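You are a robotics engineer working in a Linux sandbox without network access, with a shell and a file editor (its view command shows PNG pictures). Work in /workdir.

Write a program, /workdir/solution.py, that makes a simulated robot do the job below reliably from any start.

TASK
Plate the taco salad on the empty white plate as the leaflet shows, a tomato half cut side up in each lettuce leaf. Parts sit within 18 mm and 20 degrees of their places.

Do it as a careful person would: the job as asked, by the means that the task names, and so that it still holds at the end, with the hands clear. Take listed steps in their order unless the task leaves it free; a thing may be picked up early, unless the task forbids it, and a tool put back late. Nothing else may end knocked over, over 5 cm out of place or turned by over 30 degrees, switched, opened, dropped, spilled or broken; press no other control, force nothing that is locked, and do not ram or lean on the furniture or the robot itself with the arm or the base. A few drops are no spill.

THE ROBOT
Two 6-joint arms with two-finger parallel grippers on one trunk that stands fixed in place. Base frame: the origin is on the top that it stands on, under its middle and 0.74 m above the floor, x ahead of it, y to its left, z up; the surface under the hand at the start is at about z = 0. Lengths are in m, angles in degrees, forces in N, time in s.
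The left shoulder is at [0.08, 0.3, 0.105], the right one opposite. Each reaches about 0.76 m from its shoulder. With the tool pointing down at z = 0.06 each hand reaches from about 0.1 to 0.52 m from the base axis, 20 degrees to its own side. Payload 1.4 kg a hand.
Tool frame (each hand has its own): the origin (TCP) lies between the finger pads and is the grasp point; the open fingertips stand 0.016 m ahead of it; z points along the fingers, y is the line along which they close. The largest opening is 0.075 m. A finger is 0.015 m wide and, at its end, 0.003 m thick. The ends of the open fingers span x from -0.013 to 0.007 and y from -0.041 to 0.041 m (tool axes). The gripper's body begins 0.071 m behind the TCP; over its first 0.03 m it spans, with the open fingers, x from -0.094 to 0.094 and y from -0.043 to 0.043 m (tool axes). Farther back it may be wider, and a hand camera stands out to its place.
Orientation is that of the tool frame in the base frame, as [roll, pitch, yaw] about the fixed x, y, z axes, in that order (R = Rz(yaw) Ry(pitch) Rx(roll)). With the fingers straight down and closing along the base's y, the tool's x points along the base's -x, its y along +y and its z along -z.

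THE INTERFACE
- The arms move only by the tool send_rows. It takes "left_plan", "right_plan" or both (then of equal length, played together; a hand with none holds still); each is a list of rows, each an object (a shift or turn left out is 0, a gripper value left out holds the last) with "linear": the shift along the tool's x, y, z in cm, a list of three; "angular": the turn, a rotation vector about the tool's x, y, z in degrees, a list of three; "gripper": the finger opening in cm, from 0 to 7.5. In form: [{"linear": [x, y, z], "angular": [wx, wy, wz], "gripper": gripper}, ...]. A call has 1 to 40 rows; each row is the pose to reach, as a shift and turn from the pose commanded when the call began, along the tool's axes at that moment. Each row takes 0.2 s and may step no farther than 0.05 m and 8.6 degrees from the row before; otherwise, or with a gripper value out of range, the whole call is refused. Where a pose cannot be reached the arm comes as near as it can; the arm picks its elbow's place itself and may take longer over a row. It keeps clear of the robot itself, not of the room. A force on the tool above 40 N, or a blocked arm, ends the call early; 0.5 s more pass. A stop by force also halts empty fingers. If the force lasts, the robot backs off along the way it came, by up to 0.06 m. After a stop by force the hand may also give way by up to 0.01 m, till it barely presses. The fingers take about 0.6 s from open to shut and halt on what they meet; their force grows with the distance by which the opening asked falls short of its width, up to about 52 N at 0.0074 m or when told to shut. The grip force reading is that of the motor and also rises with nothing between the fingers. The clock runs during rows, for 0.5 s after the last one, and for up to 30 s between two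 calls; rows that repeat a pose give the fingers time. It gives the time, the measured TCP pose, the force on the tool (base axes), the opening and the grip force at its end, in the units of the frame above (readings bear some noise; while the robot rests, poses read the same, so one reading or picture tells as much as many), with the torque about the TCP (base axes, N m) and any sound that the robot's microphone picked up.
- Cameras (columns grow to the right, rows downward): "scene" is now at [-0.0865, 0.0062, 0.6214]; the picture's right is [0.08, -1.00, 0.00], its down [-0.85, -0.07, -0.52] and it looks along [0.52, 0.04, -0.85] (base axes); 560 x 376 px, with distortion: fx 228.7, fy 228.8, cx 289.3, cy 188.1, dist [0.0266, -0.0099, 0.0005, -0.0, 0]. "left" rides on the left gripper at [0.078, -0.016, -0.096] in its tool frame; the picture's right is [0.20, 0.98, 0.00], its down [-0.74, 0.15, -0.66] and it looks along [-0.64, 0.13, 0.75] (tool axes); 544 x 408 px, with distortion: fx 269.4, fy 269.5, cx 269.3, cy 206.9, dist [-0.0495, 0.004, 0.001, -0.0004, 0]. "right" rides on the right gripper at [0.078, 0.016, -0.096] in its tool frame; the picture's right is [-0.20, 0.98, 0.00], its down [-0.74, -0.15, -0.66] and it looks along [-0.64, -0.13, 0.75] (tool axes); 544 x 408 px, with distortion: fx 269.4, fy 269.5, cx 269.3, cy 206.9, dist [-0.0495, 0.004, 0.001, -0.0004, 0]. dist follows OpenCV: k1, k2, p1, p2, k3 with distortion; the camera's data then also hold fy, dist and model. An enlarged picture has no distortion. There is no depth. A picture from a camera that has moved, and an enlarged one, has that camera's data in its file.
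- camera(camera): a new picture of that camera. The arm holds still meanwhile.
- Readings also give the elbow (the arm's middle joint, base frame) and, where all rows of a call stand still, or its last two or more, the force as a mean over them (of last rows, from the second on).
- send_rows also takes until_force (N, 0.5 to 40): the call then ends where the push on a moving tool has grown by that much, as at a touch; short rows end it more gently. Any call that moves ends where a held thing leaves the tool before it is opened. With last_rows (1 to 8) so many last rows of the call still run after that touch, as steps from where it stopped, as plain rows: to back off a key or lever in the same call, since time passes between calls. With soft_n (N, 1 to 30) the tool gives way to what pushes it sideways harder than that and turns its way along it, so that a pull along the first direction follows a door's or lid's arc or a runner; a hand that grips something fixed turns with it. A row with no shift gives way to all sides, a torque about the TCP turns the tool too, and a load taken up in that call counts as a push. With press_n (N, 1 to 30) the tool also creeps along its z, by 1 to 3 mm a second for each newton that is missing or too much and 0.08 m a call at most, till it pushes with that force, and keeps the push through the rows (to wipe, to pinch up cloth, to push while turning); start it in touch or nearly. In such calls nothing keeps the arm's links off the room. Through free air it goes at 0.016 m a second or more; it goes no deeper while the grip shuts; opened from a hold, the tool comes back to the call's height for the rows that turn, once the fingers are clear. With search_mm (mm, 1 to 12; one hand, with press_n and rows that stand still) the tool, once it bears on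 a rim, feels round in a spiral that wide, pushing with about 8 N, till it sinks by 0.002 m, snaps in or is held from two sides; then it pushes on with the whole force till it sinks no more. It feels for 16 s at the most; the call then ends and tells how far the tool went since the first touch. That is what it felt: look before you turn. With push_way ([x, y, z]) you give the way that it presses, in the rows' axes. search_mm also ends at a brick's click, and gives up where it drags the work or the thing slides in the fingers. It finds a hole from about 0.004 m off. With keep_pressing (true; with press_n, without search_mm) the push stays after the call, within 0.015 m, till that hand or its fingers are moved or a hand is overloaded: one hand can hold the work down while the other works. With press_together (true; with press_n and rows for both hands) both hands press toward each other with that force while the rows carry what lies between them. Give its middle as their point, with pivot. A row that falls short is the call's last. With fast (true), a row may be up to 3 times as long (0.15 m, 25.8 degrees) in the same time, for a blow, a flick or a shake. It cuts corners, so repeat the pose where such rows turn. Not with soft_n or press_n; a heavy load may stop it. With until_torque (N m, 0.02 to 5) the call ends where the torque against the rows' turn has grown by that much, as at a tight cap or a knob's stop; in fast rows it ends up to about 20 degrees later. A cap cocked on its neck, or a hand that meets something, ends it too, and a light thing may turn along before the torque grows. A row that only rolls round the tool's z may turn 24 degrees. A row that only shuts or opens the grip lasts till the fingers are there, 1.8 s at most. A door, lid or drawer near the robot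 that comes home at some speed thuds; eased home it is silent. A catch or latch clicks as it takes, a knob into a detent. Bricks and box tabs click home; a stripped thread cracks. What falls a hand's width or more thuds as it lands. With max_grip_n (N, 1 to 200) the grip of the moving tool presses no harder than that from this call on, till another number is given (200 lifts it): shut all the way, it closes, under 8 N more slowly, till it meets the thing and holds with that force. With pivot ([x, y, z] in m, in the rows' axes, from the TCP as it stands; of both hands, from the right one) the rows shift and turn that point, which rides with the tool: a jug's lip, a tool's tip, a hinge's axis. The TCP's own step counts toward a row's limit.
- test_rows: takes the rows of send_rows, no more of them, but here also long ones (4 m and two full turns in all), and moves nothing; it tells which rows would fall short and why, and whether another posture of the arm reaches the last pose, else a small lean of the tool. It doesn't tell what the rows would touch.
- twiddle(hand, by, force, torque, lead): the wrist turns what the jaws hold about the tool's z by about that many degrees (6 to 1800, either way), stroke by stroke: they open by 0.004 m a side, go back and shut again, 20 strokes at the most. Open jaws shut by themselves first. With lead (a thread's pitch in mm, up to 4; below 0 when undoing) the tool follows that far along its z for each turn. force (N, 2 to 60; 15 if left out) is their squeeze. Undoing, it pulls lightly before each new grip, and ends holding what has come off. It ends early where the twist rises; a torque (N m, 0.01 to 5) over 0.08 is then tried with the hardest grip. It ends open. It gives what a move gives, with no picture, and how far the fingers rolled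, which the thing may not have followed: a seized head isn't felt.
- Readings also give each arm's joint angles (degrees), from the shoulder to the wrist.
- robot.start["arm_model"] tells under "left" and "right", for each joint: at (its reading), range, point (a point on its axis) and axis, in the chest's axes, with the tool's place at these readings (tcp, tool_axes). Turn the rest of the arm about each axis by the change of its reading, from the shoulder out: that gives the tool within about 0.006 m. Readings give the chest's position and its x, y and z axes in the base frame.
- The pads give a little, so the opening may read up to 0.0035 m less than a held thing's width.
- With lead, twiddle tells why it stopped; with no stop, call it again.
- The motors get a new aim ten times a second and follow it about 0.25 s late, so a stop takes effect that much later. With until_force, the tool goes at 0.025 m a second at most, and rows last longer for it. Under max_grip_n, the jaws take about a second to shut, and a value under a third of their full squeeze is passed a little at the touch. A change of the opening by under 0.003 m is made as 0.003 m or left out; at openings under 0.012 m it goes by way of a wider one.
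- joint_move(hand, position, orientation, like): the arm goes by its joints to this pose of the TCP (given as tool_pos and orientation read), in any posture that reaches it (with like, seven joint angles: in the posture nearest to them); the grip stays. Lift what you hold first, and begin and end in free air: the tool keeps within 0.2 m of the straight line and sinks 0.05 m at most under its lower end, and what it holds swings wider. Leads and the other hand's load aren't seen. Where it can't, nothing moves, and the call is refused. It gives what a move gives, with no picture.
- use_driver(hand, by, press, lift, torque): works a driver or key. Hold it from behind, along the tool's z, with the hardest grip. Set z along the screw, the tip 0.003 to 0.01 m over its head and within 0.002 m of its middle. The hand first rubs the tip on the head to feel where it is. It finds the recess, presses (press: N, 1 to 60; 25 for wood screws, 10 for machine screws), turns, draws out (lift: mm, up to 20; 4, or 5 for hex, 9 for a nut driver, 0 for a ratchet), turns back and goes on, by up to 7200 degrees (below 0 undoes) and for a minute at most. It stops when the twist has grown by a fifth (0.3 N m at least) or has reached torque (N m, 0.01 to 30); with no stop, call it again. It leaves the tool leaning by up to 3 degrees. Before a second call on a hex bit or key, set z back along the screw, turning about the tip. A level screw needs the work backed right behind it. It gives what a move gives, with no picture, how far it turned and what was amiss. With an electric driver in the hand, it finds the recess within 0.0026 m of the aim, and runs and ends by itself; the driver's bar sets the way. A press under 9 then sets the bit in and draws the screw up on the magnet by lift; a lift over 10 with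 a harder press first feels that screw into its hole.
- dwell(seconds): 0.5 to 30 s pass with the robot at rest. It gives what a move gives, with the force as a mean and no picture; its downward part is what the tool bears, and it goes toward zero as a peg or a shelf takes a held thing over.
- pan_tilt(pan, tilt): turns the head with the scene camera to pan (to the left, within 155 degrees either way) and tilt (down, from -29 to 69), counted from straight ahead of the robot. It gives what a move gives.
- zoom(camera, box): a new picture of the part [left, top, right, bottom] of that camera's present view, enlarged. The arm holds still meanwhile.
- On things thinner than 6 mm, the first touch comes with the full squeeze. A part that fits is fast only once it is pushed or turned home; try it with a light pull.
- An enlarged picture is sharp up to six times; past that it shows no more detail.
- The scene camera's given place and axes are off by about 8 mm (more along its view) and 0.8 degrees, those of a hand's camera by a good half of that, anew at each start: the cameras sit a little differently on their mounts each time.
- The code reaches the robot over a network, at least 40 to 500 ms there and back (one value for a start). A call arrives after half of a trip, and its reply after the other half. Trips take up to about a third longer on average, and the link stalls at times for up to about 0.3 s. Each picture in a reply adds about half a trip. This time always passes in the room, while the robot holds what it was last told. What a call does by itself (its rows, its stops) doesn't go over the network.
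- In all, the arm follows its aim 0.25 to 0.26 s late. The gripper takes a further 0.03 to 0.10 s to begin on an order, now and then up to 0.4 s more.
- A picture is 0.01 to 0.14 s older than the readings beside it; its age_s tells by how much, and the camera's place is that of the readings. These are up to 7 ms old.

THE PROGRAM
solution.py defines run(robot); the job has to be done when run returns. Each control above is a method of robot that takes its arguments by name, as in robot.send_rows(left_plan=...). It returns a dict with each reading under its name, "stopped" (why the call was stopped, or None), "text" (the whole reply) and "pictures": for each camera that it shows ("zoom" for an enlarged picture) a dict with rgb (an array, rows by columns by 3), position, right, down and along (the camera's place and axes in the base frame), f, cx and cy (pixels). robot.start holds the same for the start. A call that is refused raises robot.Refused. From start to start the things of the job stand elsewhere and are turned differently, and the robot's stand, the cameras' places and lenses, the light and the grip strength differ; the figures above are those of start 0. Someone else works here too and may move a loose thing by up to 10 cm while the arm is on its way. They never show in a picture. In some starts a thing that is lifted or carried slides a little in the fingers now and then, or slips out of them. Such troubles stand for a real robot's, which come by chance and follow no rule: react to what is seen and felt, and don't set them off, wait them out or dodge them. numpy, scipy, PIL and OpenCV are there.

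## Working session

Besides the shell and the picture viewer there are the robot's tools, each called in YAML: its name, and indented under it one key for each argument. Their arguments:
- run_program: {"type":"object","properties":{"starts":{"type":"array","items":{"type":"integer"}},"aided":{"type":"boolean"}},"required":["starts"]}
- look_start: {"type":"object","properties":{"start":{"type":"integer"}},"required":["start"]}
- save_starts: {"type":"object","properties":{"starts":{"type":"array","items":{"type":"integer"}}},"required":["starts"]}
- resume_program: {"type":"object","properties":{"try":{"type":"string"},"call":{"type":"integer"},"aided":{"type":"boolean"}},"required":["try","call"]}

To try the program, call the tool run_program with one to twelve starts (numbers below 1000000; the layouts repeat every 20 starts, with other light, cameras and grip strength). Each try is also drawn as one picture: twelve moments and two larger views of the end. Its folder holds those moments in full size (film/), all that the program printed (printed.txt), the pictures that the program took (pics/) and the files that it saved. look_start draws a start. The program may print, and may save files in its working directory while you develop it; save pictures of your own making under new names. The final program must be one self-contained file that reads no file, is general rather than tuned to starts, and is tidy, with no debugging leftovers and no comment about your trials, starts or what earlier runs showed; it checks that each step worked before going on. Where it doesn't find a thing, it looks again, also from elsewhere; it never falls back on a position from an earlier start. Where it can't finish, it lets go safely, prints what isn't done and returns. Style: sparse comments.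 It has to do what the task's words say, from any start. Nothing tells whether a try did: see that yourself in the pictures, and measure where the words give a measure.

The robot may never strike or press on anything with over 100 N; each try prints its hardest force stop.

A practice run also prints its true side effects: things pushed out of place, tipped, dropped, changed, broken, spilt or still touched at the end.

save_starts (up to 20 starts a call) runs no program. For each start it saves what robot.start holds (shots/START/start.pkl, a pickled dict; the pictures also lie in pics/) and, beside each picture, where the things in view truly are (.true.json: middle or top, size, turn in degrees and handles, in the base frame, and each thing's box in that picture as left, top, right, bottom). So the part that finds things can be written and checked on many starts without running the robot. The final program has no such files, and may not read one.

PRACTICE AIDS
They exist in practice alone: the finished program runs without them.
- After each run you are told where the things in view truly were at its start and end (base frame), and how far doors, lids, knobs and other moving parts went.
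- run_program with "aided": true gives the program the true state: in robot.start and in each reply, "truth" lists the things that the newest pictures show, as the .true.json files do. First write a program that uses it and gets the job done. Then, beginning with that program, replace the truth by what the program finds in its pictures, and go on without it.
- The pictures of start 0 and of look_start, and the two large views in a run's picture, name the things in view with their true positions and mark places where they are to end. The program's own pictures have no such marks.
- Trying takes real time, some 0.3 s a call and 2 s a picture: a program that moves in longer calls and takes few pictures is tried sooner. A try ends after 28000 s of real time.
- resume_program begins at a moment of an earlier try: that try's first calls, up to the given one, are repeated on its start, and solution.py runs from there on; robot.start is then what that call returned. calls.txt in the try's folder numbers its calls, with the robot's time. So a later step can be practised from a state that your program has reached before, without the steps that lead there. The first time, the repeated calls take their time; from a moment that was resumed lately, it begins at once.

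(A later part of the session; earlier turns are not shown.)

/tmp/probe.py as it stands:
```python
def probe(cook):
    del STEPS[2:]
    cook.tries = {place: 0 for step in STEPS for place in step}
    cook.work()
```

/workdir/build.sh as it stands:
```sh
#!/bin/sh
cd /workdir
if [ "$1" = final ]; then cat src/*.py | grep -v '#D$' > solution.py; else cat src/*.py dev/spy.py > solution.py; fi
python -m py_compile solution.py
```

```bash
cd /workdir; sed -n 1500,1870p solution.py; cat dev/mkresume.py dev/probes/go_on.py; ls; ls runs 2>/dev/null | tail -20
```

```text
        if kind in self.table.fallen:
            x, y, _ = self.table.fallen[kind][:3, 3] - base
            stands[:0] = [(np.arctan2(y, x), np.hypot(x, y), roll) for roll in (0, 1.7, -1.7)]
        return [arm.leaned(pose(rot_z(azimuth + roll) @ DOWN, base + out * heading(azimuth) + 0.13 * UP))
                for azimuth, out, roll in stands if 0.15 < out < 0.45]

    def search_by_hand(self, kind):
        """Looks over the table from the hands, for a part that the head doesn't see."""
        table, planner = self.table, self.planner
        for arm in self.arms:
            for tool in self.lookouts(arm, kind):
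                room = min(planner.hand_rooms(tool[None], 0.075, None, tool).min(), planner.wall_room(tool))
                if kind in table.missing() and room > 0.02:
                    arm.move(*planner.way(arm, tool))
                    known = len(table.parts)
                    table.detect([Matcher(arm.look(), tool[:3, 3] * [1, 1, 0])])
                    for part in table.parts[known:]:
                        part.hidden = True
            self.park()

    def shown(self, place):
        """The pose that the leaflet shows for this place."""
        kind, bearing = place
        angle = (bearing or 0) * DEG
        out = 0 if bearing is None else CIRCLE
        return resting(kind, self.table.layout @ pose(rot_z(angle + FACING.get(kind, 0)), out * heading(angle)), FLOOR)

    def target(self, place):
        """The pose to aim at: the one shown, but for a tomato the nearest in the middle of the leaf that lies there."""
        T = self.shown(place)
        leaf = self.occupant(('leaf', place[1]), 1.5) if place[0] == 'tomato' else None
        if not leaf:
            return T
        along = np.clip(apply(inv(leaf.T), T[:3, 3])[0] / 2, -0.003, 0.003)
        return resting('tomato', pose(T[:3, :3], apply(leaf.T, np.array([along, 0, 0]))), FLOOR + LEAF_FLOOR)

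    def fault(self, part, place):
        """How far the part is from this place, as a share of what is allowed."""
        target = self.target(place)
        away = max(gap(part.T, target), gap(part.T, self.shown(place)))
        turn = wrap(yaw_of(part.T) - yaw_of(target), PERIOD[part.kind]) if part.kind in PERIOD else 0.0
        return max(away / 0.018, abs(turn) / (20 * DEG), tilt_of(part.T) / (32 * DEG))

    def occupant(self, place, leeway=None):
        """The part that lies well enough in this place. Only where the plate is still bare is a retry worth much."""
        strict = place[0] in ('bowl', 'leaf') and place not in self.passed and self.tries[place] < 1.9
        leeway = leeway or (0.62 if strict else 0.92 if place[0] == 'tomato' else 0.85)
        return next((part for part in self.table.parts
                     if part.kind == place[0] and self.fault(part, place) < leeway), None)

    def open_places(self):
        """The places still to be filled in the first step that has any."""
        self.passed |= {place for place in self.tries if self.occupant(place)}
        for step in STEPS:
            places = [place for place in step if not self.occupant(place) and self.tries[place] < MOST_TRIES]
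            if places:
                return places
        return []

    def choose(self, places):
        """The next move: the place, the part, the arm, and the stop on the way if it can't go straight there."""
        table = self.table
        settled = [self.occupant(place, None if tries < MOST_TRIES else 2) for place, tries in self.tries.items()]
        pairs = [(place, part, self.target(place)) for place in places for part in table.parts
                 if part.kind == place[0] and part not in settled]
        near = [pair for pair in pairs if gap(pair[1].T, pair[2]) < 0.04]
        others = [pair for pair in pairs if not any(pair[0] == place or pair[1] is part for place, part, _ in near)]
        options = []
        for group in (near, [pair for pair in others if table.on_plate(pair[1].T)], others):
            if not options or options[0][0] > 80:
                options = sorted(options + self.options(group), key=lambda option: option[0])
        return options[0][1:] if options else None

    def options(self, pairs):
        """The moves for these places and parts, each with its cost."""
        transfer = self.planner.transfer
        options = [(transfer(arm, part, target)[0] + 8 * gap(part.T, target) + 3 * part.snags, place, part, arm, None)
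                   for place, part, target in pairs for arm in self.arms]
        direct = min((option[0] for option in options), default=0)
        for part, (place, _, target) in {pair[1]: pair for pair in pairs}.items():
            if direct > (40 if part.stops or gap(part.T, target) < 0.04 else 7.5) and part.stops < 4:
                spot = self.planner.halfway(part, target)
                onward = self.planner.onward(part, spot, target)
                stop, rest = (spot, tuple(onward - onward.min())), 5 + onward.min() + 8 * gap(part.T, target)
                options += [(transfer(arm, part, *stop)[0] + rest, place, part, arm, stop) for arm in self.arms]
        return options

    def in_reach(self, plan, arm, part, *details):
        """The cheapest tool pose by this plan at which the arm stays clear of the robot."""
        planner = self.planner
        for _ in range(24):
            cost, tool = plan(arm, part, *details)
            if cost > 80:
                planner.failed = [(which, T, min(weight, 10), spread) for which, T, weight, spread in planner.failed]
                break
            if planner.body_room(tool) > 0.06 or arm.reaches(*self.way_above(arm, tool), tool, play=0.004):
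                return tool
            planner.avoid(arm, tool, 100, spread=0.04)
        raise OutOfReach(f'the {arm.side} arm finds no way with the {part.kind}')

    def way_above(self, arm, tool):
        above = shifted(tool, 0.06 * UP)
        if arm.parked:
            return self.planner.way(arm, above)
        return [shifted(arm.tool, 0.02 * UP), shifted(above, 0.02 * UP), above]

    def hover(self, arm, part, tool):
        """Looks at the part from above this tool pose. A small shift is put down to the hand's reckoning."""
        if not arm.move(*self.way_above(arm, tool)):
            self.planner.avoid(arm, tool, 20)
            raise Trouble(f'the hand did not get above the {part.kind}')
        before, perch = part.T, part.perch
        matcher = Matcher(arm.look(part.surroundings(0.08 if part.fell else 0.04)), part.T[:3, 3])
        seen = self.table.track(matcher, part, 0.012, close=True)
        if seen is False:
            self.table.parts.remove(part)
            self.table.disproved.append(part)
        if seen is False or seen is None and not self.table.on_plate(part.T):
            self.planner.avoid(arm, tool, 3)
            raise Trouble(f'the {part.kind} is not where it was')
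        if perch == part.perch == 0 and gap(before, part.T) < 0.028:
            error = (before - part.T)[:3, 3] * [1, 1, 0]
            arm.correct(error)
            part.T = shifted(part.T, error)

    def plan_pick(self, arm, part, target, onward):
        """The tool's pose and opening for the grasp, checked by the hand's camera."""
        tool = self.in_reach(self.planner.transfer, arm, part, target, onward)
        for _ in range(3):
            self.hover(arm, part, tool)
            planned, tool = tool, self.in_reach(self.planner.transfer, arm, part, target, onward, tool)
            if gap(tool, arm.tool) < 0.035 and turn_from(planned, tool) < 25 * DEG:
                width = WIDTH[part.kind]
                room = self.planner.hand_rooms(tool[None], width + 0.011, part, part.T).min()
                return tool, width + (0.0102 if room < 0.004 else 2 * min(room + 0.002, 0.011))
        raise Trouble(f'the {part.kind} does not show clearly')

    def pick(self, arm, part, tool, opening):
        arm.move(shifted(tool, -0.04 * tool[:3, 2]), grip=opening, speed=0.1)
        there = arm.approach(tool, -0.02 * tool[:3, 2])
        high = arm.tool[2, 3] - tool[2, 3]
        there = there and high < (0.009 if part.kind == 'bowl' else 0.014)
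        if there and high > 0.004 and part.kind != 'bowl':
            part.T = shifted(part.T, high * UP)
        if there:
            close_on(arm, part, tool)
        held = there and holding(arm, part)
        if not held:
            self.planner.avoid(arm, tool, 3)
            raise Trouble(f'the fingers missed the {part.kind}')

    def in_hand(self, arm, part, grasp, view):
        """The grasp as the hand's camera shows it. Its distance from the camera is taken as known."""
        expected = arm.tool @ inv(grasp)
        matcher = Matcher(view, expected[:3, 3])
        sight = (expected - view.T)[:3, 3] / np.linalg.norm((expected - view.T)[:3, 3])
        loose = 0.12 if part.kind in PERIOD else 0.03

        def cost(poses):
            slid = (poses - expected)[:, :3, 3]
            return (matcher.misfit(part.kind, poses) + (slid @ sight / 0.006) ** 2
                    + 0.02 * np.log1p((slid ** 2).sum(1) / 0.003 ** 2)
                    + 0.03 * (turn_from(expected, poses) / loose) ** 2)

        T = search(cost, expected, np.repeat([0.004, loose], 3))
        verdict = matcher.verdict(part.kind, T)
        if verdict > 1.1 and not holding(arm, part):
            raise Trouble(f'the {part.kind} slipped')
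        return inv(T) @ arm.tool if verdict <= 1.1 else grasp

    def carry(self, arm, part, end):
        """Brings the part to above this tool pose."""
        grasp = inv(part.T) @ arm.tool
        for speed in (0.15, 0.06):
            arrived = arm.move(*self.planner.route(arm, part, arm.tool, end), speed=speed)
            part.T = arm.tool @ inv(grasp)
            if arrived:
                return
            if not holding(arm, part):
                raise Trouble(f'the {part.kind} slipped')
        raise Trouble(f'the arm was stopped with the {part.kind}')

    def align(self, arm, view, part):
        """Corrects the hand's reckoning and its view by the plate's rim. Tells whether the rim is in its place."""
        plate, clear = self.table.plate, copy.copy(view)
        for other in self.table.parts:
            if other.kind == 'bowl' and other is not part:
                clear.blocked = view.blocked | grown(view.cover(other.points), 4)
        ahead = (PLATE_RIM + plate)[(PLATE_RIM + plate - view.T[:3, 3]) @ view.T[:3, 2] > 0.04]
        due = np.isfinite(sample(woodiness(clear), view.project(ahead))).sum() if len(ahead) else 0
        fits = [match_rim(clear, plate, arm.tool[:3, 3], *settings)
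                for settings in (((0.004, 0.002, 0.012), (14, 7, 3)), ((0.008, 0.002, 0.015), (30, 14, 7, 3)))]
        counts = [len(edges[0]) for edges, _ in fits]
        best = int(counts[1] > 1.2 * counts[0])
        error = fits[best][1][:3]
        if counts[best] > max(18, 0.35 * due) and np.linalg.norm(error) < 0.03:
            arm.correct(error)
            view.T, view.height_doubt = shifted(view.T, error), 0.002
            return True
        return due < 30

    def align_on_leaf(self, arm, view, target):
        """Corrects the hand's reckoning along the leaf at this place, a way that the rim tells little about."""
        for leaf in self.table.parts:
            if holds(leaf, target):
                matcher = Matcher(view, leaf.T[:3, 3])
                T, verdict = self.table.fit(matcher, 'leaf', leaf.T, 0.005)
                error = leaf.T[:3, 0] @ (leaf.T - T)[:3, 3]
                if verdict < 1.5 and matcher.in_sight('leaf', T) > 0.45 and abs(error) < 0.012:
                    arm.correct(error * heading(yaw_of(leaf.T)))

    def put(self, arm, part, target, onward):
        grasp, tool = inv(part.T) @ arm.tool, None
        for _ in range(4):
            planned, tool = tool, self.in_reach(self.planner.set_down, arm, part, grasp, target, onward, tool)
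            if planned is not None and gap(tool, arm.tool) < 0.025 and turn_from(planned, tool) < 20 * DEG:
                break
            self.carry(arm, part, tool)
            view = arm.look()
            grasp = self.in_hand(arm, part, grasp, view)
            view.blocked |= grown(view.cover(apply(arm.tool @ inv(grasp), SHAPES[part.kind])), 12)
            found = self.align(arm, view, part)
            if found and part.kind == 'tomato':
                self.align_on_leaf(arm, view, target)
            part.T = arm.tool @ inv(grasp)
            if not found and not onward:
                raise Trouble('the plate is not where it was')
        # Inside a leaf the fingers open higher up, where they don't push against its ends.
        self.lower(arm, part, shifted(tool, (0.0035 if part.kind == 'tomato' and not onward else 0.001) * UP))
        part.T = resting(part.kind, levelled(part.T), apply(target, SHAPES[part.kind])[:, 2].min())
        self.let_go(arm)
        arm.move(shifted(arm.tool, 0.025 * UP), grip=0.075)
        view = arm.look()
        if self.align(arm, view, part):
            self.table.track(Matcher(view, part.T[:3, 3]), part, 0.005, close=True)

    def lower(self, arm, part, tool):
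        """Comes down with the part onto this tool pose."""
        grasp = inv(part.T) @ arm.tool
        arm.move(shifted(tool, UP * (arm.tool[2, 3] - tool[2, 3])), speed=0.1)
        arm.approach(tool, 0.014 * UP)
        if holding(arm, part) and arm.tool[2, 3] > tool[2, 3] + 0.009:
            arm.approach(tool, 0.014 * UP)
        part.T = arm.tool @ inv(grasp)
        if holding(arm, part) and arm.tool[2, 3] > tool[2, 3] + 0.014:
            self.planner.avoid(arm, tool, 5)
            raise Trouble(f'the {part.kind} did not come down')

    def let_go(self, arm):
        arm.release()
        back = shifted(arm.tool, -0.025 * arm.tool[:3, 2])
        arm.move(back, shifted(back, 0.025 * UP), speed=0.08)

    def put_back(self, arm, part, start):
        """Returns a part that is still held to where it was taken from. Tells whether it got there."""
        with contextlib.suppress(Trouble, self.robot.Refused):
            if holding(arm, part):
                self.carry(arm, part, start)
                self.lower(arm, part, shifted(start, 0.001 * UP))
        return holding(arm, part)

    def bring(self, place, part, arm, stop):
        """Moves the part to its place, or to this stop on the way."""
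        table = self.table
        target, onward = stop or (self.target(place), ())
        tool, opening = self.plan_pick(arm, part, target, onward)
        if self.occupant(place) is part:
            self.passed.add(place)
            return
        self.tries[place] += 0 if stop else 0.6
        riders = [(other, inv(part.T) @ other.T) for other in table.parts
                  if other.kind == 'tomato' and holds(part, other.T)]
        start = None
        try:
            self.pick(arm, part, tool, opening)
            if part.fell:
                table.fallen.pop(part.kind, None)
            start, part.perch, part.snags, part.fell = tool, 0.0, 0, False
            for rider, _ in riders:
                table.parts.remove(rider)
            self.put(arm, part, target, onward)
            part.hidden = False
        except (Trouble, self.robot.Refused):
            if start is not None and not self.put_back(arm, part, start):
                table.parts.remove(part)
                table.fallen[part.kind] = part.T
            self.let_go(arm)
            raise
        finally:
            for rider, seat in riders * (start is not None):
                rider.T = part.T @ seat
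                table.parts.append(rider)

    def undone(self):
        return [place for place in self.tries if not self.occupant(place, 1)]

    def work(self):
        for _ in range(50):
            self.park()
            self.table.survey()
            places = self.open_places()
            if not places:
                return
            choice = self.choose(places)
            if choice is None:
                self.tries[places[0]] += 1.5
                self.search_by_hand(places[0][0])
                continue
            place, part, arm, stop = choice
            self.tries[place] += 0.2 if stop else 0.4
            try:
                self.bring(*choice)
                part.stops += bool(stop)
            except (Trouble, self.robot.Refused) as trouble:
                print(f'{trouble}; looking again')
                if isinstance(trouble, OutOfReach):
                    part.snags += 1
                else:
                    arm.errors.clear()


def hook(arm, bowl, tool):
    """Takes the brittle bowl without squeezing it: it hangs by its wall, jammed between the nearly shut fingers."""
    grasp = inv(bowl.T) @ tool
    arm.grip(0.0135)
    if arm.squeeze > 1.3:
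        return
    arm.grip(WIDTH['bowl'])
    for goal in (canted(tool, bowl), shifted(canted(tool, bowl), 0.022 * UP)):
        if not arm.move(goal, speed=0.04):
            arm.move(goal, speed=0.04)
    bowl.T = arm.tool @ inv(grasp)


def close_on(arm, part, tool):
    if part.kind == 'bowl':
        hook(arm, part, tool)
    elif part.kind in SQUEEZE:
        arm.grip(0, max_grip_n=SQUEEZE[part.kind])
        arm.settle()
    else:
        arm.pinch(WIDTH[part.kind])


def holding(arm, part):
    if part.kind == 'bowl':
        return arm.squeeze > 1.8 and arm.width < 0.011
    return arm.squeeze >= TOUCH and -0.011 < arm.width - WIDTH[part.kind] < 0.005


def run(robot):
    cook = Cook(robot)
    try:
        cook.prepare()
        cook.work()
        if cook.undone():
            cook.tries.update(dict.fromkeys(cook.undone(), MOST_TRIES - 2))
            cook.work()
    except (Trouble, robot.Refused) as trouble:
        print(f'Giving up: {trouble}')
    with contextlib.suppress(Trouble, robot.Refused):
        cook.park()
    undone = [name_of(place) for place in cook.undone()]
    print('Not done: ' + ', '.join(undone) if undone else 'The taco salad is plated.')
"""usage: mkresume.py RUN probe.py [prefix] -> solution.py that restores RUN's calibration and calls probe(cook)"""
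import pickle,glob,sys,base64,zlib,os
os.system('/workdir/build.sh')
d=glob.glob(f'/workdir/runs/{sys.argv[1]}')[0]
st,calls,parts,seat,white,leaflet,facing,arms=pickle.load(open(d+'/calls.pkl','rb'))
for p in st['pictures'].values(): p['rgb']=p['rgb']*0
blob=base64.b64encode(zlib.compress(pickle.dumps((st,parts[-1][1],seat,white,leaflet,facing,arms))))
src=open('/workdir/solution.py').read()
src+=f'''
BLOB={blob!r}
{sys.argv[3] if len(sys.argv)>3 else ''}
def run(robot):
    import base64,zlib
    st,plate,seat,white,leaflet,facing,arms=pickle.loads(zlib.decompress(base64.b64decode(BLOB)))
    robot=Spy(robot); robot.start=st
    cook=Cook(robot); atexit.register(final,cook)
    now=robot.dwell(seconds=0.5)
    for a,c in zip(cook.arms,arms):
        a.offsets,a.seat,a.white=c; a.take(now); a.aim=a.read; a.trail=[a.aim]
    t=cook.table; cook.head.seat,cook.head.white,t.leaflet,t.facing,t.plate=seat,white,leaflet,facing,plate
    cook.prepare=lambda:None
    probe(cook)
    final(cook)
'''+open(sys.argv[2]).read()
open('/workdir/solution.py','w').write(src)

def probe(cook):
    cook.work()
    cook.park()
    print('undone', cook.undone())
__pycache__
build.sh
dev
pics
runs
shots
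solution.py
src
start0
103_start334
104_start334
105_start332
106_start332
107_start340
107_start342
107_start345
107_start347
107_start351
107_start353
107_start354
107_start357
107_start359
107_start361
107_start368
107_start372
108_start340
108_start359
109_start359
110_start340
```

```bash
cd /workdir/runs; ls -la 108_* 109_* 110_* | grep -v png | head -70; for d in 108_start340 108_start359 109_start359 110_start340; do echo == $d; tail -15 $d/printed.txt; tail -2 $d/calls.txt; done
```

```text
108_start340:
total 19224
drwxr-xr-x   4 agent agent     4096 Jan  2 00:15 .
drwxr-xr-x 249 agent agent    12288 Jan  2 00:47 ..
-rw-r--r--   1 agent agent 18179512 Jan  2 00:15 calls.pkl
-rw-r--r--   1 agent agent      795 Jan  1  1970 calls.txt
drwxr-xr-x   2 agent agent     4096 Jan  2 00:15 film
-rw-r--r--   1 agent agent      361 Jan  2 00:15 log.txt
drwxr-xr-x   2 agent agent     4096 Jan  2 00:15 pics
-rw-r--r--   1 agent agent       55 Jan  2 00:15 printed.txt
-rw-r--r--   1 agent agent   100005 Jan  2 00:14 solution.py
-rw-r--r--   1 agent agent        5 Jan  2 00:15 views.pkl

108_start359:
total 17956
drwxr-xr-x   4 agent agent     4096 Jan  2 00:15 .
drwxr-xr-x 249 agent agent    12288 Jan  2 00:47 ..
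-rw-r--r--   1 agent agent 16917164 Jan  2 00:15 calls.pkl
-rw-r--r--   1 agent agent      765 Jan  1  1970 calls.txt
drwxr-xr-x   2 agent agent     4096 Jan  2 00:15 film
-rw-r--r--   1 agent agent      353 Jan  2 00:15 log.txt
drwxr-xr-x   2 agent agent     4096 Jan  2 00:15 pics
-rw-r--r--   1 agent agent       55 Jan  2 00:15 printed.txt
-rw-r--r--   1 agent agent   100005 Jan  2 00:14 solution.py
-rw-r--r--   1 agent agent        5 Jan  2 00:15 views.pkl

109_start359:
total 8944
drwxr-xr-x   4 agent agent    4096 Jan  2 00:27 .
drwxr-xr-x 249 agent agent   12288 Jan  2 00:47 ..
-rw-r--r--   1 agent agent 7674296 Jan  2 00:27 calls.pkl
-rw-r--r--   1 agent agent    8583 Jan  1  1970 calls.txt
drwxr-xr-x   2 agent agent    4096 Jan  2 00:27 film
-rw-r--r--   1 agent agent     278 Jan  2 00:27 log.txt
drwxr-xr-x   2 agent agent    4096 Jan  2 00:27 pics
-rw-r--r--   1 agent agent     121 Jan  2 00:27 printed.txt
-rw-r--r--   1 agent agent  109263 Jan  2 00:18 solution.py
-rw-r--r--   1 agent agent       5 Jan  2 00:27 views.pkl

110_start340:
total 212376
drwxr-xr-x   4 agent agent      4096 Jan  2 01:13 .
drwxr-xr-x 249 agent agent     12288 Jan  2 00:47 ..
-rw-r--r--   1 agent agent 149838247 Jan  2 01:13 calls.pkl
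-rw-r--r--   1 agent agent     16627 Jan  1  1970 calls.txt
drwxr-xr-x   2 agent agent      4096 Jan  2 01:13 film
-rw-r--r--   1 agent agent     18423 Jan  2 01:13 log.txt
drwxr-xr-x   2 agent agent     20480 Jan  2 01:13 pics
-rw-r--r--   1 agent agent       863 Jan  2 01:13 printed.txt
-rw-r--r--   1 agent agent     99992 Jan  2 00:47 solution.py
-rw-r--r--   1 agent agent  66090377 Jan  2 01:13 views.pkl
== 108_start340
The taco salad is plated.
FINAL tries {} cpu 13
SCORE 
46 91.3 s zoom
47 94.4 s camera
== 108_start359
The taco salad is plated.
FINAL tries {} cpu 12
SCORE 
44 75.2 s zoom
45 79.7 s camera
== 109_start359
[('lime', -115)]
FINAL tries {} cpu 10
SCORE bow0/0 lea3/-2 lea6/-1 lea2/-2 tom4 tom9t7 tom5 sou1 sal2 lim4/-2 lim98/164
434 640.4 s zoom
435 645.2 s camera
== 110_start340
  STOP 84 stopped in row 1 (left hand): the held thing left the tool; the commanded pose is now the measured one
  STOP 149 stopped in row 1 (right hand): the held thing left the tool; the commanded pose is now the measured one
the sour cream is not where it was; looking again
  STOP 515 stopped in row 1 (left hand): the held thing left the tool; the commanded pose is now the measured one
the fingers missed the lime; looking again
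the fingers missed the lime; looking again
the lime is not where it was; looking again
the fingers missed the lime; looking again
the fingers missed the lime; looking again
The taco salad is plated.
FINAL tries {('bowl', None): 3.2, ('leaf', 68): 4.2, ('leaf', -68): 2.0, ('tomato', 68): 2.0, ('sour cream', -156): 1.4, ('lime', 115): 6.4} cpu 96
SCORE bow2/-2 lea7/-2 lea8/-4 lea6/-6 tom9 tom10 tom8 sou0 sal5 lim13/-5 lim6/-5
820 1430.3 s zoom
821 1432.6 s camera
```

```bash
cd /workdir/runs; cat 109_start359/log.txt; tail -25 109_start359/solution.py | cut -c1-200; echo; cat 110_start340/log.txt | cut -c1-170 | tail -150; ls -lt /workdir/dev | head -20; ls -lt /workdir/dev/probes
```

```text
SURVEY 10 11  worst bowl 0.48 bow1/5 lea2/3 lea4/5 lea1/3 tom3/3 tom5/4 tom3/4 sou1/1 sal0/2 lim2/4
[('lime', -115)]
options [(8.4, -115, 'r', True), (8.6, -115, 'l', True)]
FINAL tries {} cpu 10
SCORE bow0/0 lea3/-2 lea6/-1 lea2/-2 tom4 tom9t7 tom5 sou1 sal2 lim4/-2 lim98/164
    return round(np.degrees(np.arccos(min(1, -tool[2, 2]))))

BLOB=b'eJzt1318VOWdKPAAiSK+rO+l1mpuy7pRARNeBLT0pKLO1hRUqOitIgzJhAmGTJhM5EW0uJUidapVBqVoq0W9Lq63623tVv0og7ZaX1HBd/HdtVJrAamtWmvvmTMzIRDAur13d//4fv/InHOe5zm/3/N2zsn8yiWJfSsiNefnarK7dmRS7e2Jpty4bGUmMTuTO

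def run(robot):
    import base64,zlib
    st,plate,seat,white,leaflet,facing,arms=pickle.loads(zlib.decompress(base64.b64decode(BLOB)))
    robot=Spy(robot); robot.start=st
    cook=Cook(robot); atexit.register(final,cook)
    now=robot.dwell(seconds=0.5)
    for a,c in zip(cook.arms,arms):
        a.offsets,a.seat,a.white=c; a.take(now); a.aim=a.read; a.trail=[a.aim]
    t=cook.table; cook.head.seat,cook.head.white,t.leaflet,t.facing,t.plate=seat,white,leaflet,facing,plate
    cook.prepare=lambda:None
    probe(cook)
    final(cook)

def probe(cook):
    global VERB
    for a in cook.arms: a.parked, a.trail = True, [a.aim]
    cook.table.survey()
    report(cook)
    places = cook.open_places()
    print(places)
    cook.choose(places)

the sour cream is not where it was; looking again
SURVEY 431 11  worst bowl 0.4 bow1/4 lea3/4 lea6/3 lea4/2 tom5/2 tom5/2 tom5/3 sal2/1
options [(2.2, -156, 'l', False), (2.9, -156, 'r', False)]
  hover sour cream True (0.14 1.00) shift [-8.7 -1.7 -2.9] z 1.3 tilt 0 | err [-11.6   1.1   1.3] yaw 67 ttilt 0 z 0.015
  refused 0.2 12
  hover sour cream True (0.05 1.00) shift [0.3 0.6 0.3] z 1.6 tilt 0 | err [-2.6  3.4  1.6] yaw 49 ttilt 0 z 0.015
  refused 1.2 12
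  hover sour cream True (0.07 1.00) shift [ 2.3 -1.  -0.7] z 0.9 tilt 0 | err [-0.6  1.8  0.9] yaw 38 ttilt 0 z 0.015
  shut True 0.0438 9.4 tilt 11 opening 67 elbow 137
  detour 4 1.24 0.4
  in hand 0.65 [ 0.5 -2.7  1.3] [ 0.3  0.8 -0.6] 0.0438 9.6 | err [-4.6  4.6 -0.3] yaw 38 ttilt 1 z 0.054
  rim [49, 48] 46 [ 1.6 -2.5  0.3]
  set down 0.2 tilt 10 lean 0 off [0. 0. 0.] elbow 101
  rim [70, 70] 70 [ 0.5 -0.6  0. ]
  put (0.22 1.00) [ 1.6 -1.9  2.4] yaw -14 tilt 0 | err [-2.7  1.1  2.4] yaw 54 ttilt 0 z 0.021
SURVEY 469 11  worst bowl 0.42 bow1/4 lea3/4 lea6/3 lea4/2 tom5/2 tom5/2 tom5/3 sou1/2 sal2/1
options [(4.9, 115, 'r', False), (4.9, 115, 'r', False)]
  hover lime True (0.21 1.00) shift [-0.4  2.1 -1.1] z 5.6 tilt 0 | err [-6.7  6.  -1.4] yaw 7 ttilt 0 z 0.019
  shut True 0.0406 6.9 tilt 0 opening 64 elbow 120
  detour 33 4.04 1.09
  in hand 0.32 [ 0.2 -1.2  0.3] [-0.1 -3.7 -0.5] 0.0406 6.4 | err [-19.9   3.8   0.1] yaw 6 ttilt 6 z 0.094
  rim [48, 48] 49 [-0.5 -3.2 -1.9]
  set down 1.9 tilt 2 lean 4 off [3.2 1.5 1.3] elbow 56
  miss [0.6 0.8 2.8] [-1.1 -0.7 -4.7] then [ 0.1 -0.   1.1]
  rim [60, 60] 60 [-0.3 -0.4 -0.7]
  put (1.14 0.98) [3.2 1.5 0. ] yaw 0 tilt 0 | err [-22.1   0.9   0. ] yaw 6 ttilt 0 z 0.018
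  lost lime [316.9  81.9  18. ] (1.88 0.00)
SURVEY 501 11  worst bowl 0.42 bow1/4 lea4/3 lea18/3 lea4/3 tom5/2 tom9/3 tom5/3 sou1/2 sal2/1 lim14/3
options [(16.4, 68, 'l', False), (45.5, 68, 'r', False)]
  hover leaf None (1.06 1.00) shift [0. 0. 0.] z 5.9 tilt 0 | err [-2.3  2.3 -0.6] yaw 0 ttilt 0 z 0.017
  touch 44.699999999999996 0.6
  STOP 515 stopped in row 1 (left hand): the held thing left the tool; the commanded pose is now the measured one
  SHORT []
  shut True 0.0435 3.3 tilt 31 opening 56 elbow 104
  in hand 0.5 [-0.4 -1.3  0. ] [-2.5 -0.5 -3. ] 0.0435 3.5 | err [-3.3 -0.7  0.2] yaw 2 ttilt 6 z 0.09
  rim [39, 39] 55 [-1.8  3.  -1.7]
  set down 5.6 tilt 27 lean 6 off [1.3 3.2 2.1] elbow 111
  rim [46, 47] 69 [-0.1 -0.4 -1.2]
  put (0.69 0.88) [-0.1  3.5  0.9] yaw -3 tilt 0 | err [-6.8  3.7  0.4] yaw 1 ttilt 0 z 0.017
SURVEY 532 11  worst lime 0.76 bow1/4 lea4/4 lea3/4 lea4/2 tom5/2 tom4/2 tom5/3 sou1/2 sal2/1 lim14/8
options [(65.3, 115, 'l', False), (67.0, 115, 'r', False)]
  hover lime None (1.04 1.00) shift [0. 0. 0.] z 6.0 tilt 0 | err [-1.1  2.2  0. ] yaw -0 ttilt 0 z 0.018
  miss [ 0.2 -0.5  2.8] [-3.4  4.3  5.5] then [-0.6  1.3  2. ]
  shut False 0.0496 3.3 tilt 5 opening 52 elbow 87
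the fingers missed the lime; looking again
SURVEY 549 11  worst lime 0.8 bow14/5 lea4/3 lea5/5 lea4/3 tom5/2 tom6/2 tom5/4 sou1/2 sal2/1 lim14/8
options [(2.6, None, 'l', False), (2.7, None, 'r', False)]
  hover bowl True (0.39 0.99) shift [ 1.1 -6.  -1.2] z 4.8 tilt 0 | err [-2.6 -2.2 -1.2] yaw 3 ttilt 0 z 0.033
  narrowed 0.0067 2.4
  canted 0.007 3.3
  canted 0.007 3.6
  shut True 0.007 3.6 tilt 26 opening 29 elbow 79
  in hand 0.45 [0.3 0.4 0.2] [-0.5  1.3 -0.5] 0.007 3.7 | err [-5.2  6.9  0.2] yaw 2 ttilt 1 z 0.064
  rim [44, 44] 44 [ 2.5 -3.6 -0.9]
  set down 1.5 tilt 26 lean 0 off [ 0.  0. -0.] elbow 78
  rim [88, 88] 86 [-0.4 -1.5 -0.3]
  put (0.40 1.00) [ 0.8 -1.2 -1.4] yaw 0 tilt 0 | err [-3.2  0.7 -1.4] yaw 2 ttilt 0 z 0.033
SURVEY 577 11  worst lime 0.77 bow1/4 lea4/4 lea5/3 lea4/3 tom5/2 tom7/2 tom5/3 sou1/2 sal2/1 lim14/8
options [(59.5, 115, 'r', False), (62.1, 115, 'l', False)]
  hover lime None (1.22 0.94) shift [0. 0. 0.] z 6.2 tilt 0 | err [-1.4  1.9  0.2] yaw 1 ttilt 0 z 0.018
  blocked [-0.4 -1.  12.4]
  shut False 0.0525 0.0 tilt 10 opening 52 elbow 58
the fingers missed the lime; looking again
SURVEY 592 11  worst lime 0.76 bow1/4 lea4/4 lea5/3 lea4/2 tom5/2 tom6/3 tom5/3 sou1/2 sal2/1 lim14/8
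options [(61.0, 115, 'r', False), (61.5, 115, 'l', False)]
  hover lime False (2.42 0.99) shift [0. 0. 0.] z 6.0 tilt 0 | err [-1.7  2.3  0. ] yaw -0 ttilt 0 z 0.018
the lime is not where it was; looking again
SURVEY 610 11  worst lime 0.75 bow1/4 lea4/4 lea5/5 lea4/2 tom5/2 tom6/2 tom5/3 sou1/2 sal2/1 lim14/8
options [(64.1, 115, 'l', False), (67.9, 115, 'l', True)]
  hover lime None (1.07 1.00) shift [0. 0. 0.] z 5.9 tilt 0 | err [-1.3  2.4 -0.1] yaw -0 ttilt 0 z 0.018
  miss [0.5 0.5 2. ] [0.2 1.1 7.6] then [0.1 0.8 7.2]
  relieved 7.2 [-1.   1.1  9.2]
  shut False 0.0 2.2 tilt 11 opening 52 elbow 98
the fingers missed the lime; looking again
SURVEY 628 11  worst lime 0.66 bow1/4 lea4/4 lea5/4 lea4/2 tom5/2 tom7/2 tom5/3 sou1/2 sal2/1 lim14/7
options [(63.0, 115, 'l', False), (65.9, 115, 'r', False)]
  hover lime None (1.10 1.00) shift [0. 0. 0.] z 6.1 tilt 0 | err [-1.1  1.8  0.1] yaw 0 ttilt 0 z 0.018
  miss [0.4 0.3 1.9] [ 1.1 -0.3  9.4] then [ 2.  -1.3  8.6]
  relieved 8.6 [-0.7 -0.  10.1]
  shut False 0.0 32.3 tilt 30 opening 52 elbow 121
the fingers missed the lime; looking again
SURVEY 646 11  worst leaf 0.42 bow1/4 lea4/4 lea13/3 lea4/3 tom5/2 tom8/3 tom5/3 sou1/2 sal2/1 lim18/3
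options [(15.2, 68, 'l', False), (27.7, 68, 'r', False)]
  hover leaf True (0.61 1.00) shift [-6.7 -0.1  2.6] z 8.5 tilt 0 | err [-8.5  3.2  2. ] yaw 3 ttilt 0 z 0.017
  shut True 0.0444 1.8 tilt 21 opening 56 elbow 98
  in hand 0.29 [ 0.9 -0.2  0.8] [0.6 2.  0.4] 0.0444 2.7 | err [-1.1  3.8  2.2] yaw 2 ttilt 6 z 0.05
  rim [31, 32] 38 [-5.7  0.9 -1.7]
  set down 4.1 tilt 19 lean 6 off [3.2 1.4 2.1] elbow 100
  rim [53, 53] 75 [-1.2  0.4 -0.9]
  put (0.57 1.00) [2.  0.8 1.2] yaw 0 tilt 0 | err [-7.7  4.9  0.7] yaw 2 ttilt 0 z 0.017
SURVEY 674 11  worst leaf 0.4 bow1/4 lea4/4 lea4/4 lea4/2 tom5/2 tom6/3 tom5/3 sou1/2 sal2/1 lim18/3
options [(31.8, 115, 'r', False), (35.5, 115, 'l', False)]
  hover lime None (1.88 0.00) shift [0. 0. 0.] z 6.1 tilt 0 | err [-2.1  2.   0.1] yaw 2 ttilt 0 z 0.018
  miss [-3.2  5.6  4.1] [ 0.1 -3.3 -2.2] then [ 1.  -0.5 -0.5]
  shut True 0.0415 5.1 tilt 5 opening 52 elbow 61
  in hand 1.28 [-3.3  1.  -2.2] [ 1.1  0.2 -3.1] 0.0409 7.0 | err [-7.8  4.3  5.8] yaw 8 ttilt 10 z 0.09
  rim [51, 50] 50 [-9.  -8.  -2.5]
  set down 5.7 tilt 5 lean 4 off [0. 0. 1.] elbow 56
  rim [63, 62] 61 [-4.3 -0.8 -1. ]
  put (0.34 1.00) [-1.5  4.8 -0.6] yaw 1 tilt 0 | err [-14.8  -0.9  -0.6] yaw 5 ttilt 0 z 0.018
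SURVEY 702 11  worst bowl 0.59 bow19/6 lea4/4 lea5/4 lea9/3 tom5/2 tom7/2 tom5/6 sou1/2 sal2/1 lim8/3
options [(2.7, None, 'l', False), (2.8, None, 'r', False)]
  hover bowl True (0.40 1.00) shift [ 2.8 -2.6 -1.7] z 4.3 tilt 0 | err [-0.9  1.  -1.7] yaw 4 ttilt 0 z 0.033
  narrowed 0.007 3.3
  canted 0.007 3.1
  canted 0.007 4.2
  shut True 0.007 4.2 tilt 26 opening 29 elbow 104
  in hand 0.38 [-1.2  1.1 -0.5] [-0.3  1.6 -0.4] 0.007 3.8 | err [-4.4  7.3 -1.2] yaw 2 ttilt 1 z 0.063
  rim [46, 46] 46 [ 2.2 -1.7 -0. ]
  set down 1.5 tilt 26 lean 0 off [ 0.  0. -0.] elbow 115
  rim [82, 82] 85 [-0.5 -0.9  0.2]
  put (0.38 1.00) [ 1.8 -1.7 -2.2] yaw 1 tilt 0 | err [-1.2  3.1 -2.2] yaw 3 ttilt 0 z 0.033
SURVEY 730 11  worst bowl 0.4 bow2/4 lea4/4 lea5/3 lea9/3 tom5/2 tom7/3 tom10/3 sou1/2 sal2/1 lim8/3
options [(25.7, -68, 'r', False), (31.1, -68, 'l', False)]
  hover leaf True (0.43 1.00) shift [-2.8 -6.2 -1.5] z 4.2 tilt 0 | err [-6.5 -4.1 -2.3] yaw 6 ttilt 0 z 0.017
  miss [-0.9  1.9  1.4] [0.3 1.  5.2] then [0.4 0.9 4.9]
  relieved 4.9 [0.2 0.1 8.9]
  touch 49.9 0.6
  touch 47.800000000000004 0.1
  touch 45.8 0.6
  shut True 0.0444 2.6 tilt 0 opening 56 elbow 78
  in hand 0.79 [4.3 3.6 3.8] [-2.3  6.4  0.7] 0.0444 2.6 | err [-9.7  2.9  1.8] yaw 6 ttilt 11 z 0.088
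  rim [44, 56] 52 [7.8 1.1 4.1]
  set down 3.8 tilt 9 lean 12 off [ 1.3 -3.2  2.7] elbow 79
  miss [-1.   0.9  1.6] [1.1 1.8 3.5] then [ 0.8  0.6 -1.1]
  rim [57, 57] 66 [-1.6  3.2 -0.9]
  put (0.50 1.00) [ 6.7 -2.5  0.8] yaw 0 tilt 0 | err [1.7 5.8 0.3] yaw 6 ttilt 0 z 0.017
SURVEY 768 11  worst bowl 0.4 bow2/4 lea4/4 lea5/3 lea4/3 tom5/3 tom7/2 tom5/3 sou1/2 sal2/1 lim8/3
options [(9.4, -115, 'r', True), (1002.2, -115, 'l', False)]
  hover lime True (0.16 1.00) shift [  7.9 -12.6  -0.4] z 6.3 tilt 0 | err [ 1.8 -8.6 -0.7] yaw 7 ttilt 0 z 0.019
  shut True 0.0412 5.4 tilt 0 opening 64 elbow 132
  in hand 0.18 [0.6 0.  0.4] [-0.2 -0.5 -2.4] 0.0409 5.3 | err [-18.2   8.3  -2. ] yaw 8 ttilt 2 z 0.056
  rim [39, 39] 38 [  7.1 -17.5  -1.7]
  set down 1.2 tilt 1 lean 0 off [0. 0. 0.] elbow 97
  rim [37, 37] 37 [-2.1 -4.5 -0. ]
  put (0.33 1.00) [ 0.9 -2.9 -0.4] yaw -77 tilt 0 | err [ -9.9 -12.8  -0.4] yaw 7 ttilt 0 z 0.012
SURVEY 795 11  worst lime 0.69 bow2/4 lea4/4 lea5/3 lea4/3 tom5/2 tom7/2 tom5/3 sou1/2 sal2/1 lim8/3
options [(5.8, -115, 'r', False), (16.2, -115, 'l', False)]
  hover lime True (0.37 1.00) shift [ -7.6 -27.   -3.7] z -2.7 tilt 0 | err [ -9.8 -24.   -2.7] yaw 7 ttilt 0 z 0.012
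  shut True 0.0406 6.8 tilt 10 opening 57 elbow 99
  detour 14 0.69 0.35
  in hand 1.66 [ 0.3 -0.4  0.2] [ 0.8 -0.8  2.4] 0.0409 4.5 | err [ 1.5  1.4 -0.1] yaw 2 ttilt 6 z 0.07
  rim [84, 83] 88 [ 0.4 -0.8  1.4]
  set down 4.3 tilt 14 lean 4 off [0.  0.  0.9] elbow 112
  rim [104, 103] 100 [ 1.4 -0.2  0.3]
  put (0.50 1.00) [ 6.2 -1.2  1.6] yaw 3 tilt 0 | err [ 7.6 -1.   1.6] yaw 7 ttilt 0 z 0.018
SURVEY 820 11  worst bowl 0.38 bow2/4 lea4/4 lea5/3 lea4/3 tom5/2 tom7/2 tom5/3 sou1/2 sal2/1 lim8/3 lim3/3
The taco salad is plated.
FINAL tries {('bowl', None): 3.2, ('leaf', 68): 4.2, ('leaf', -68): 2.0, ('tomato', 68): 2.0, ('sour cream', -156): 1.4, ('lime', 115): 6.4} cpu 96
SCORE bow2/-2 lea7/-2 lea8/-4 lea6/-6 tom9 tom10 tom8 sou0 sal5 lim13/-5 lim6/-5
total 828
-rw-r--r-- 1 agent agent   1999 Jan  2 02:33 t_merge.py
drwxr-xr-x 2 agent agent   4096 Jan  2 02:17 src_mc
-rw-r--r-- 1 agent agent   3775 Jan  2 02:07 t_mc.py
-rw-r--r-- 1 agent agent   3941 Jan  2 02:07 e.py
-rw-r--r-- 1 agent agent   1156 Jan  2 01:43 t_cal4.py
-rw-r--r-- 1 agent agent   1505 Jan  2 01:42 t_calview.py
-rw-r--r-- 1 agent agent   1616 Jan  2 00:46 t_state.py
drwxr-xr-x 2 agent agent   4096 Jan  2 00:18 probes
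drwxr-xr-x 2 agent agent   4096 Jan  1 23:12 src_107
-rw-r--r-- 1 agent agent  92136 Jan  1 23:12 final_107.py
-rw-r--r-- 1 agent agent   1918 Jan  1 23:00 t_tilt.py
-rw-r--r-- 1 agent agent    896 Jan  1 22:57 t_x.py
-rw-r--r-- 1 agent agent   1191 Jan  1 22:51 mkresume.py
-rw-r--r-- 1 agent agent 147691 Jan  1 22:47 body.pkl
-rw-r--r-- 1 agent agent   1981 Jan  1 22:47 t_body.py
drwxr-xr-x 2 agent agent   4096 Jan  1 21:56 src_097
-rw-r--r-- 1 agent agent  90920 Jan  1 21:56 final_097.py
drwxr-xr-x 2 agent agent   4096 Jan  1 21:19 src_093
-rw-r--r-- 1 agent agent  90702 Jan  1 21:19 final_093.py
total 92
-rw-r--r-- 1 agent agent  207 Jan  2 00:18 plan.py
-rw-r--r-- 1 agent agent  238 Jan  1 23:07 bowl.py
-rw-r--r-- 1 agent agent 1420 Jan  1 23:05 retrace.py
-rw-r--r-- 1 agent agent 1270 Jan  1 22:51 stuck.py
-rw-r--r-- 1 agent agent 1423 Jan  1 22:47 reach2.py
-rw-r--r-- 1 agent agent 1203 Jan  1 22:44 reach.py
-rw-r--r-- 1 agent agent  174 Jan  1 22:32 one.py
-rw-r--r-- 1 agent agent   85 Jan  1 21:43 go_on.py
-rw-r--r-- 1 agent agent  727 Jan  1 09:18 lime3.py
-rw-r--r-- 1 agent agent 1504 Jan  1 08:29 lime2.py
-rw-r--r-- 1 agent agent  917 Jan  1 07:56 lime1.py
-rw-r--r-- 1 agent agent  810 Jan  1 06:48 hook.py
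-rw-r--r-- 1 agent agent 2183 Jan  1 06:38 wall.py
-rw-r--r-- 1 agent agent  629 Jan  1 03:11 thin2.py
-rw-r--r-- 1 agent agent  887 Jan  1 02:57 thin.py
-rw-r--r-- 1 agent agent  978 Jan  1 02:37 small.py
-rw-r--r-- 1 agent agent 1023 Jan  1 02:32 many.py
-rw-r--r-- 1 agent agent  937 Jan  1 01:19 sway.py
-rw-r--r-- 1 agent agent 2115 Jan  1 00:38 selfc.py
-rw-r--r-- 1 agent agent 1727 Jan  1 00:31 styles.py
-rw-r--r-- 1 agent agent  660 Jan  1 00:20 poll.py
-rw-r--r-- 1 agent agent  602 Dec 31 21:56 pos.py
-rw-r--r-- 1 agent agent  616 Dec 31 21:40 lim.py
```

```bash
cd /workdir; ./build.sh; wc -l solution.py
```

```text
2003 solution.py
```

run_program:
  starts: [340,359]
  aided: true

```text
start 340: the program ran to its end; ended at 732 s after 392 calls; force stops 0; side effects: none; picture: runs/111_start340/film.png
truly, at the start (base frame, m): serving plate middle [0.356, -0.005, 0.012], turned -93.0 degrees; filled tortilla bowl middle [0.444, 0.346, 0.034], turned -146.0 degrees; salsa pot middle [0.308, 0.285, 0.022], turned 76.0 degrees; sour cream pot middle [0.167, 0.245, 0.015], turned -65.0 degrees; lettuce leaf middle [0.235, -0.225, 0.018], turned 86.0 degrees; vine tomato half middle [0.488, -0.391, 0.011], turned 99.0 degrees; lettuce leaf middle [0.3, -0.225, 0.018], turned -93.0 degrees; vine tomato half middle [0.413, -0.346, 0.015], turned 135.0 degrees; lettuce leaf middle [0.433, -0.24, 0.018], turned -96.0 degrees; lime wedge middle [0.311, -0.355, 0.019], turned -90.0 degrees; lime wedge middle [0.256, -0.355, 0.019], turned -84.0 degrees; prep board middle [0.352, 0.29, 0.004], turned -96.0 degrees; prep board middle [0.35, -0.295, 0.004], turned -90.0 degrees; checked tea towel middle [0.367, 0.535, 0.024], its own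 corners [[0.404, 0.484, 0.001], [0.246, 0.552, 0.001], [0.293, 0.468, 0.001], [0.553, 0.599, 0.001]], 17% lying open; plating leaflet middle [0.625, 0.0, 0.133], turned -90.0 degrees
truly, at the end (base frame, m): serving plate middle [0.356, -0.005, 0.012], turned -93.0 degrees; filled tortilla bowl middle [0.353, -0.009, 0.033], turned -93.0 degrees; salsa pot middle [0.275, 0.034, 0.021], turned -153.0 degrees; sour cream pot middle [0.273, -0.042, 0.021], turned 124.0 degrees; lettuce leaf middle [0.393, -0.091, 0.017], turned 24.0 degrees; vine tomato half middle [0.392, 0.086, 0.017], turned 166.0 degrees; lettuce leaf middle [0.454, -0.004, 0.017], turned -90.0 degrees; vine tomato half middle [0.394, -0.094, 0.017], turned 179.0 degrees; lettuce leaf middle [0.394, 0.087, 0.017], turned -19.0 degrees; vine tomato half middle [0.454, -0.004, 0.017], turned -158.0 degrees; lime wedge middle [0.323, 0.082, 0.018], turned 24.0 degrees; lime wedge middle [0.316, -0.088, 0.018], turned 152.0 degrees; checked tea towel middle [0.367, 0.535, 0.024], its own corners [[0.404, 0.484, 0.001], [0.246, 0.552, 0.001], [0.293, 0.468, 0.001], [0.553, 0.599, 0.001]], 17% lying open
The taco salad is plated.
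FINAL tries {} cpu 62
SCORE bow5/-3 lea7/0 lea9/3 lea3/2 tom7 tom7 tom6 sou0 sal3 lim7/-1 lim2/-3

start 359: the program ran to its end; ended at 665 s after 428 calls; force stops 0; side effects: none; picture: runs/111_start359/film.png
truly, at the start (base frame, m): serving plate middle [0.272, 0.004, 0.012], turned -88.0 degrees; filled tortilla bowl middle [0.371, 0.349, 0.034], turned 101.0 degrees; salsa pot middle [0.246, 0.296, 0.022], turned 62.0 degrees; sour cream pot middle [0.236, 0.214, 0.022], turned -49.0 degrees; lettuce leaf middle [0.2, -0.284, 0.018], turned 23.0 degrees; vine tomato half middle [0.375, -0.334, 0.015], turned 5.0 degrees; lettuce leaf middle [0.302, -0.243, 0.018], turned -91.0 degrees; vine tomato half middle [0.4, -0.387, 0.015], turned 173.0 degrees; lettuce leaf middle [0.385, -0.244, 0.018], turned -96.0 degrees; vine tomato half middle [0.312, -0.397, 0.015], turned -84.0 degrees; lime wedge middle [0.263, -0.358, 0.019], turned -90.0 degrees; lime wedge middle [0.208, -0.358, 0.019], turned -84.0 degrees; prep board middle [0.296, 0.282, 0.004], turned -93.0 degrees; prep board middle [0.302, -0.298, 0.004], turned -90.0 degrees; checked tea towel middle [0.317, 0.535, 0.024], its own corners [[0.354, 0.484, 0.001], [0.196, 0.552, 0.001], [0.243, 0.468, 0.001], [0.503, 0.599, 0.001]], 17% lying open; plating leaflet middle [0.548, -0.007, 0.133], turned -89.0 degrees
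truly, at the end (base frame, m): serving plate middle [0.272, 0.004, 0.012], turned -88.0 degrees; filled tortilla bowl middle [0.274, 0.004, 0.033], turned -89.0 degrees; salsa pot middle [0.186, 0.04, 0.021], turned -132.0 degrees; sour cream pot middle [0.186, -0.036, 0.021], turned 95.0 degrees; lettuce leaf middle [0.309, 0.091, 0.017], turned 158.0 degrees; vine tomato half middle [0.306, -0.084, 0.017], turned 44.0 degrees; lettuce leaf middle [0.306, -0.082, 0.017], turned -160.0 degrees; vine tomato half middle [0.367, 0.005, 0.017], turned -66.0 degrees; lettuce leaf middle [0.366, 0.006, 0.017], turned -91.0 degrees; vine tomato half middle [0.309, 0.094, 0.017], turned -64.0 degrees; lime wedge middle [0.235, 0.088, 0.018], turned 24.0 degrees; lime wedge middle [0.232, -0.078, 0.018], turned 154.0 degrees; checked tea towel middle [0.317, 0.535, 0.024], its own corners [[0.354, 0.484, 0.001], [0.196, 0.552, 0.001], [0.243, 0.468, 0.001], [0.503, 0.599, 0.001]], 17% lying open; prep board middle [0.296, 0.282, 0.004], turned -93.0 degrees
  STOP 62 stopped in row 4 (left hand): the held thing left the tool; the commanded pose is now the measured one
The taco salad is plated.
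FINAL tries {} cpu 65
SCORE bow2/1 lea4/-1 lea4/0 lea2/-2 tom4 tom6 tom4 sou4 sal3 lim2/-1 lim2/-1
```

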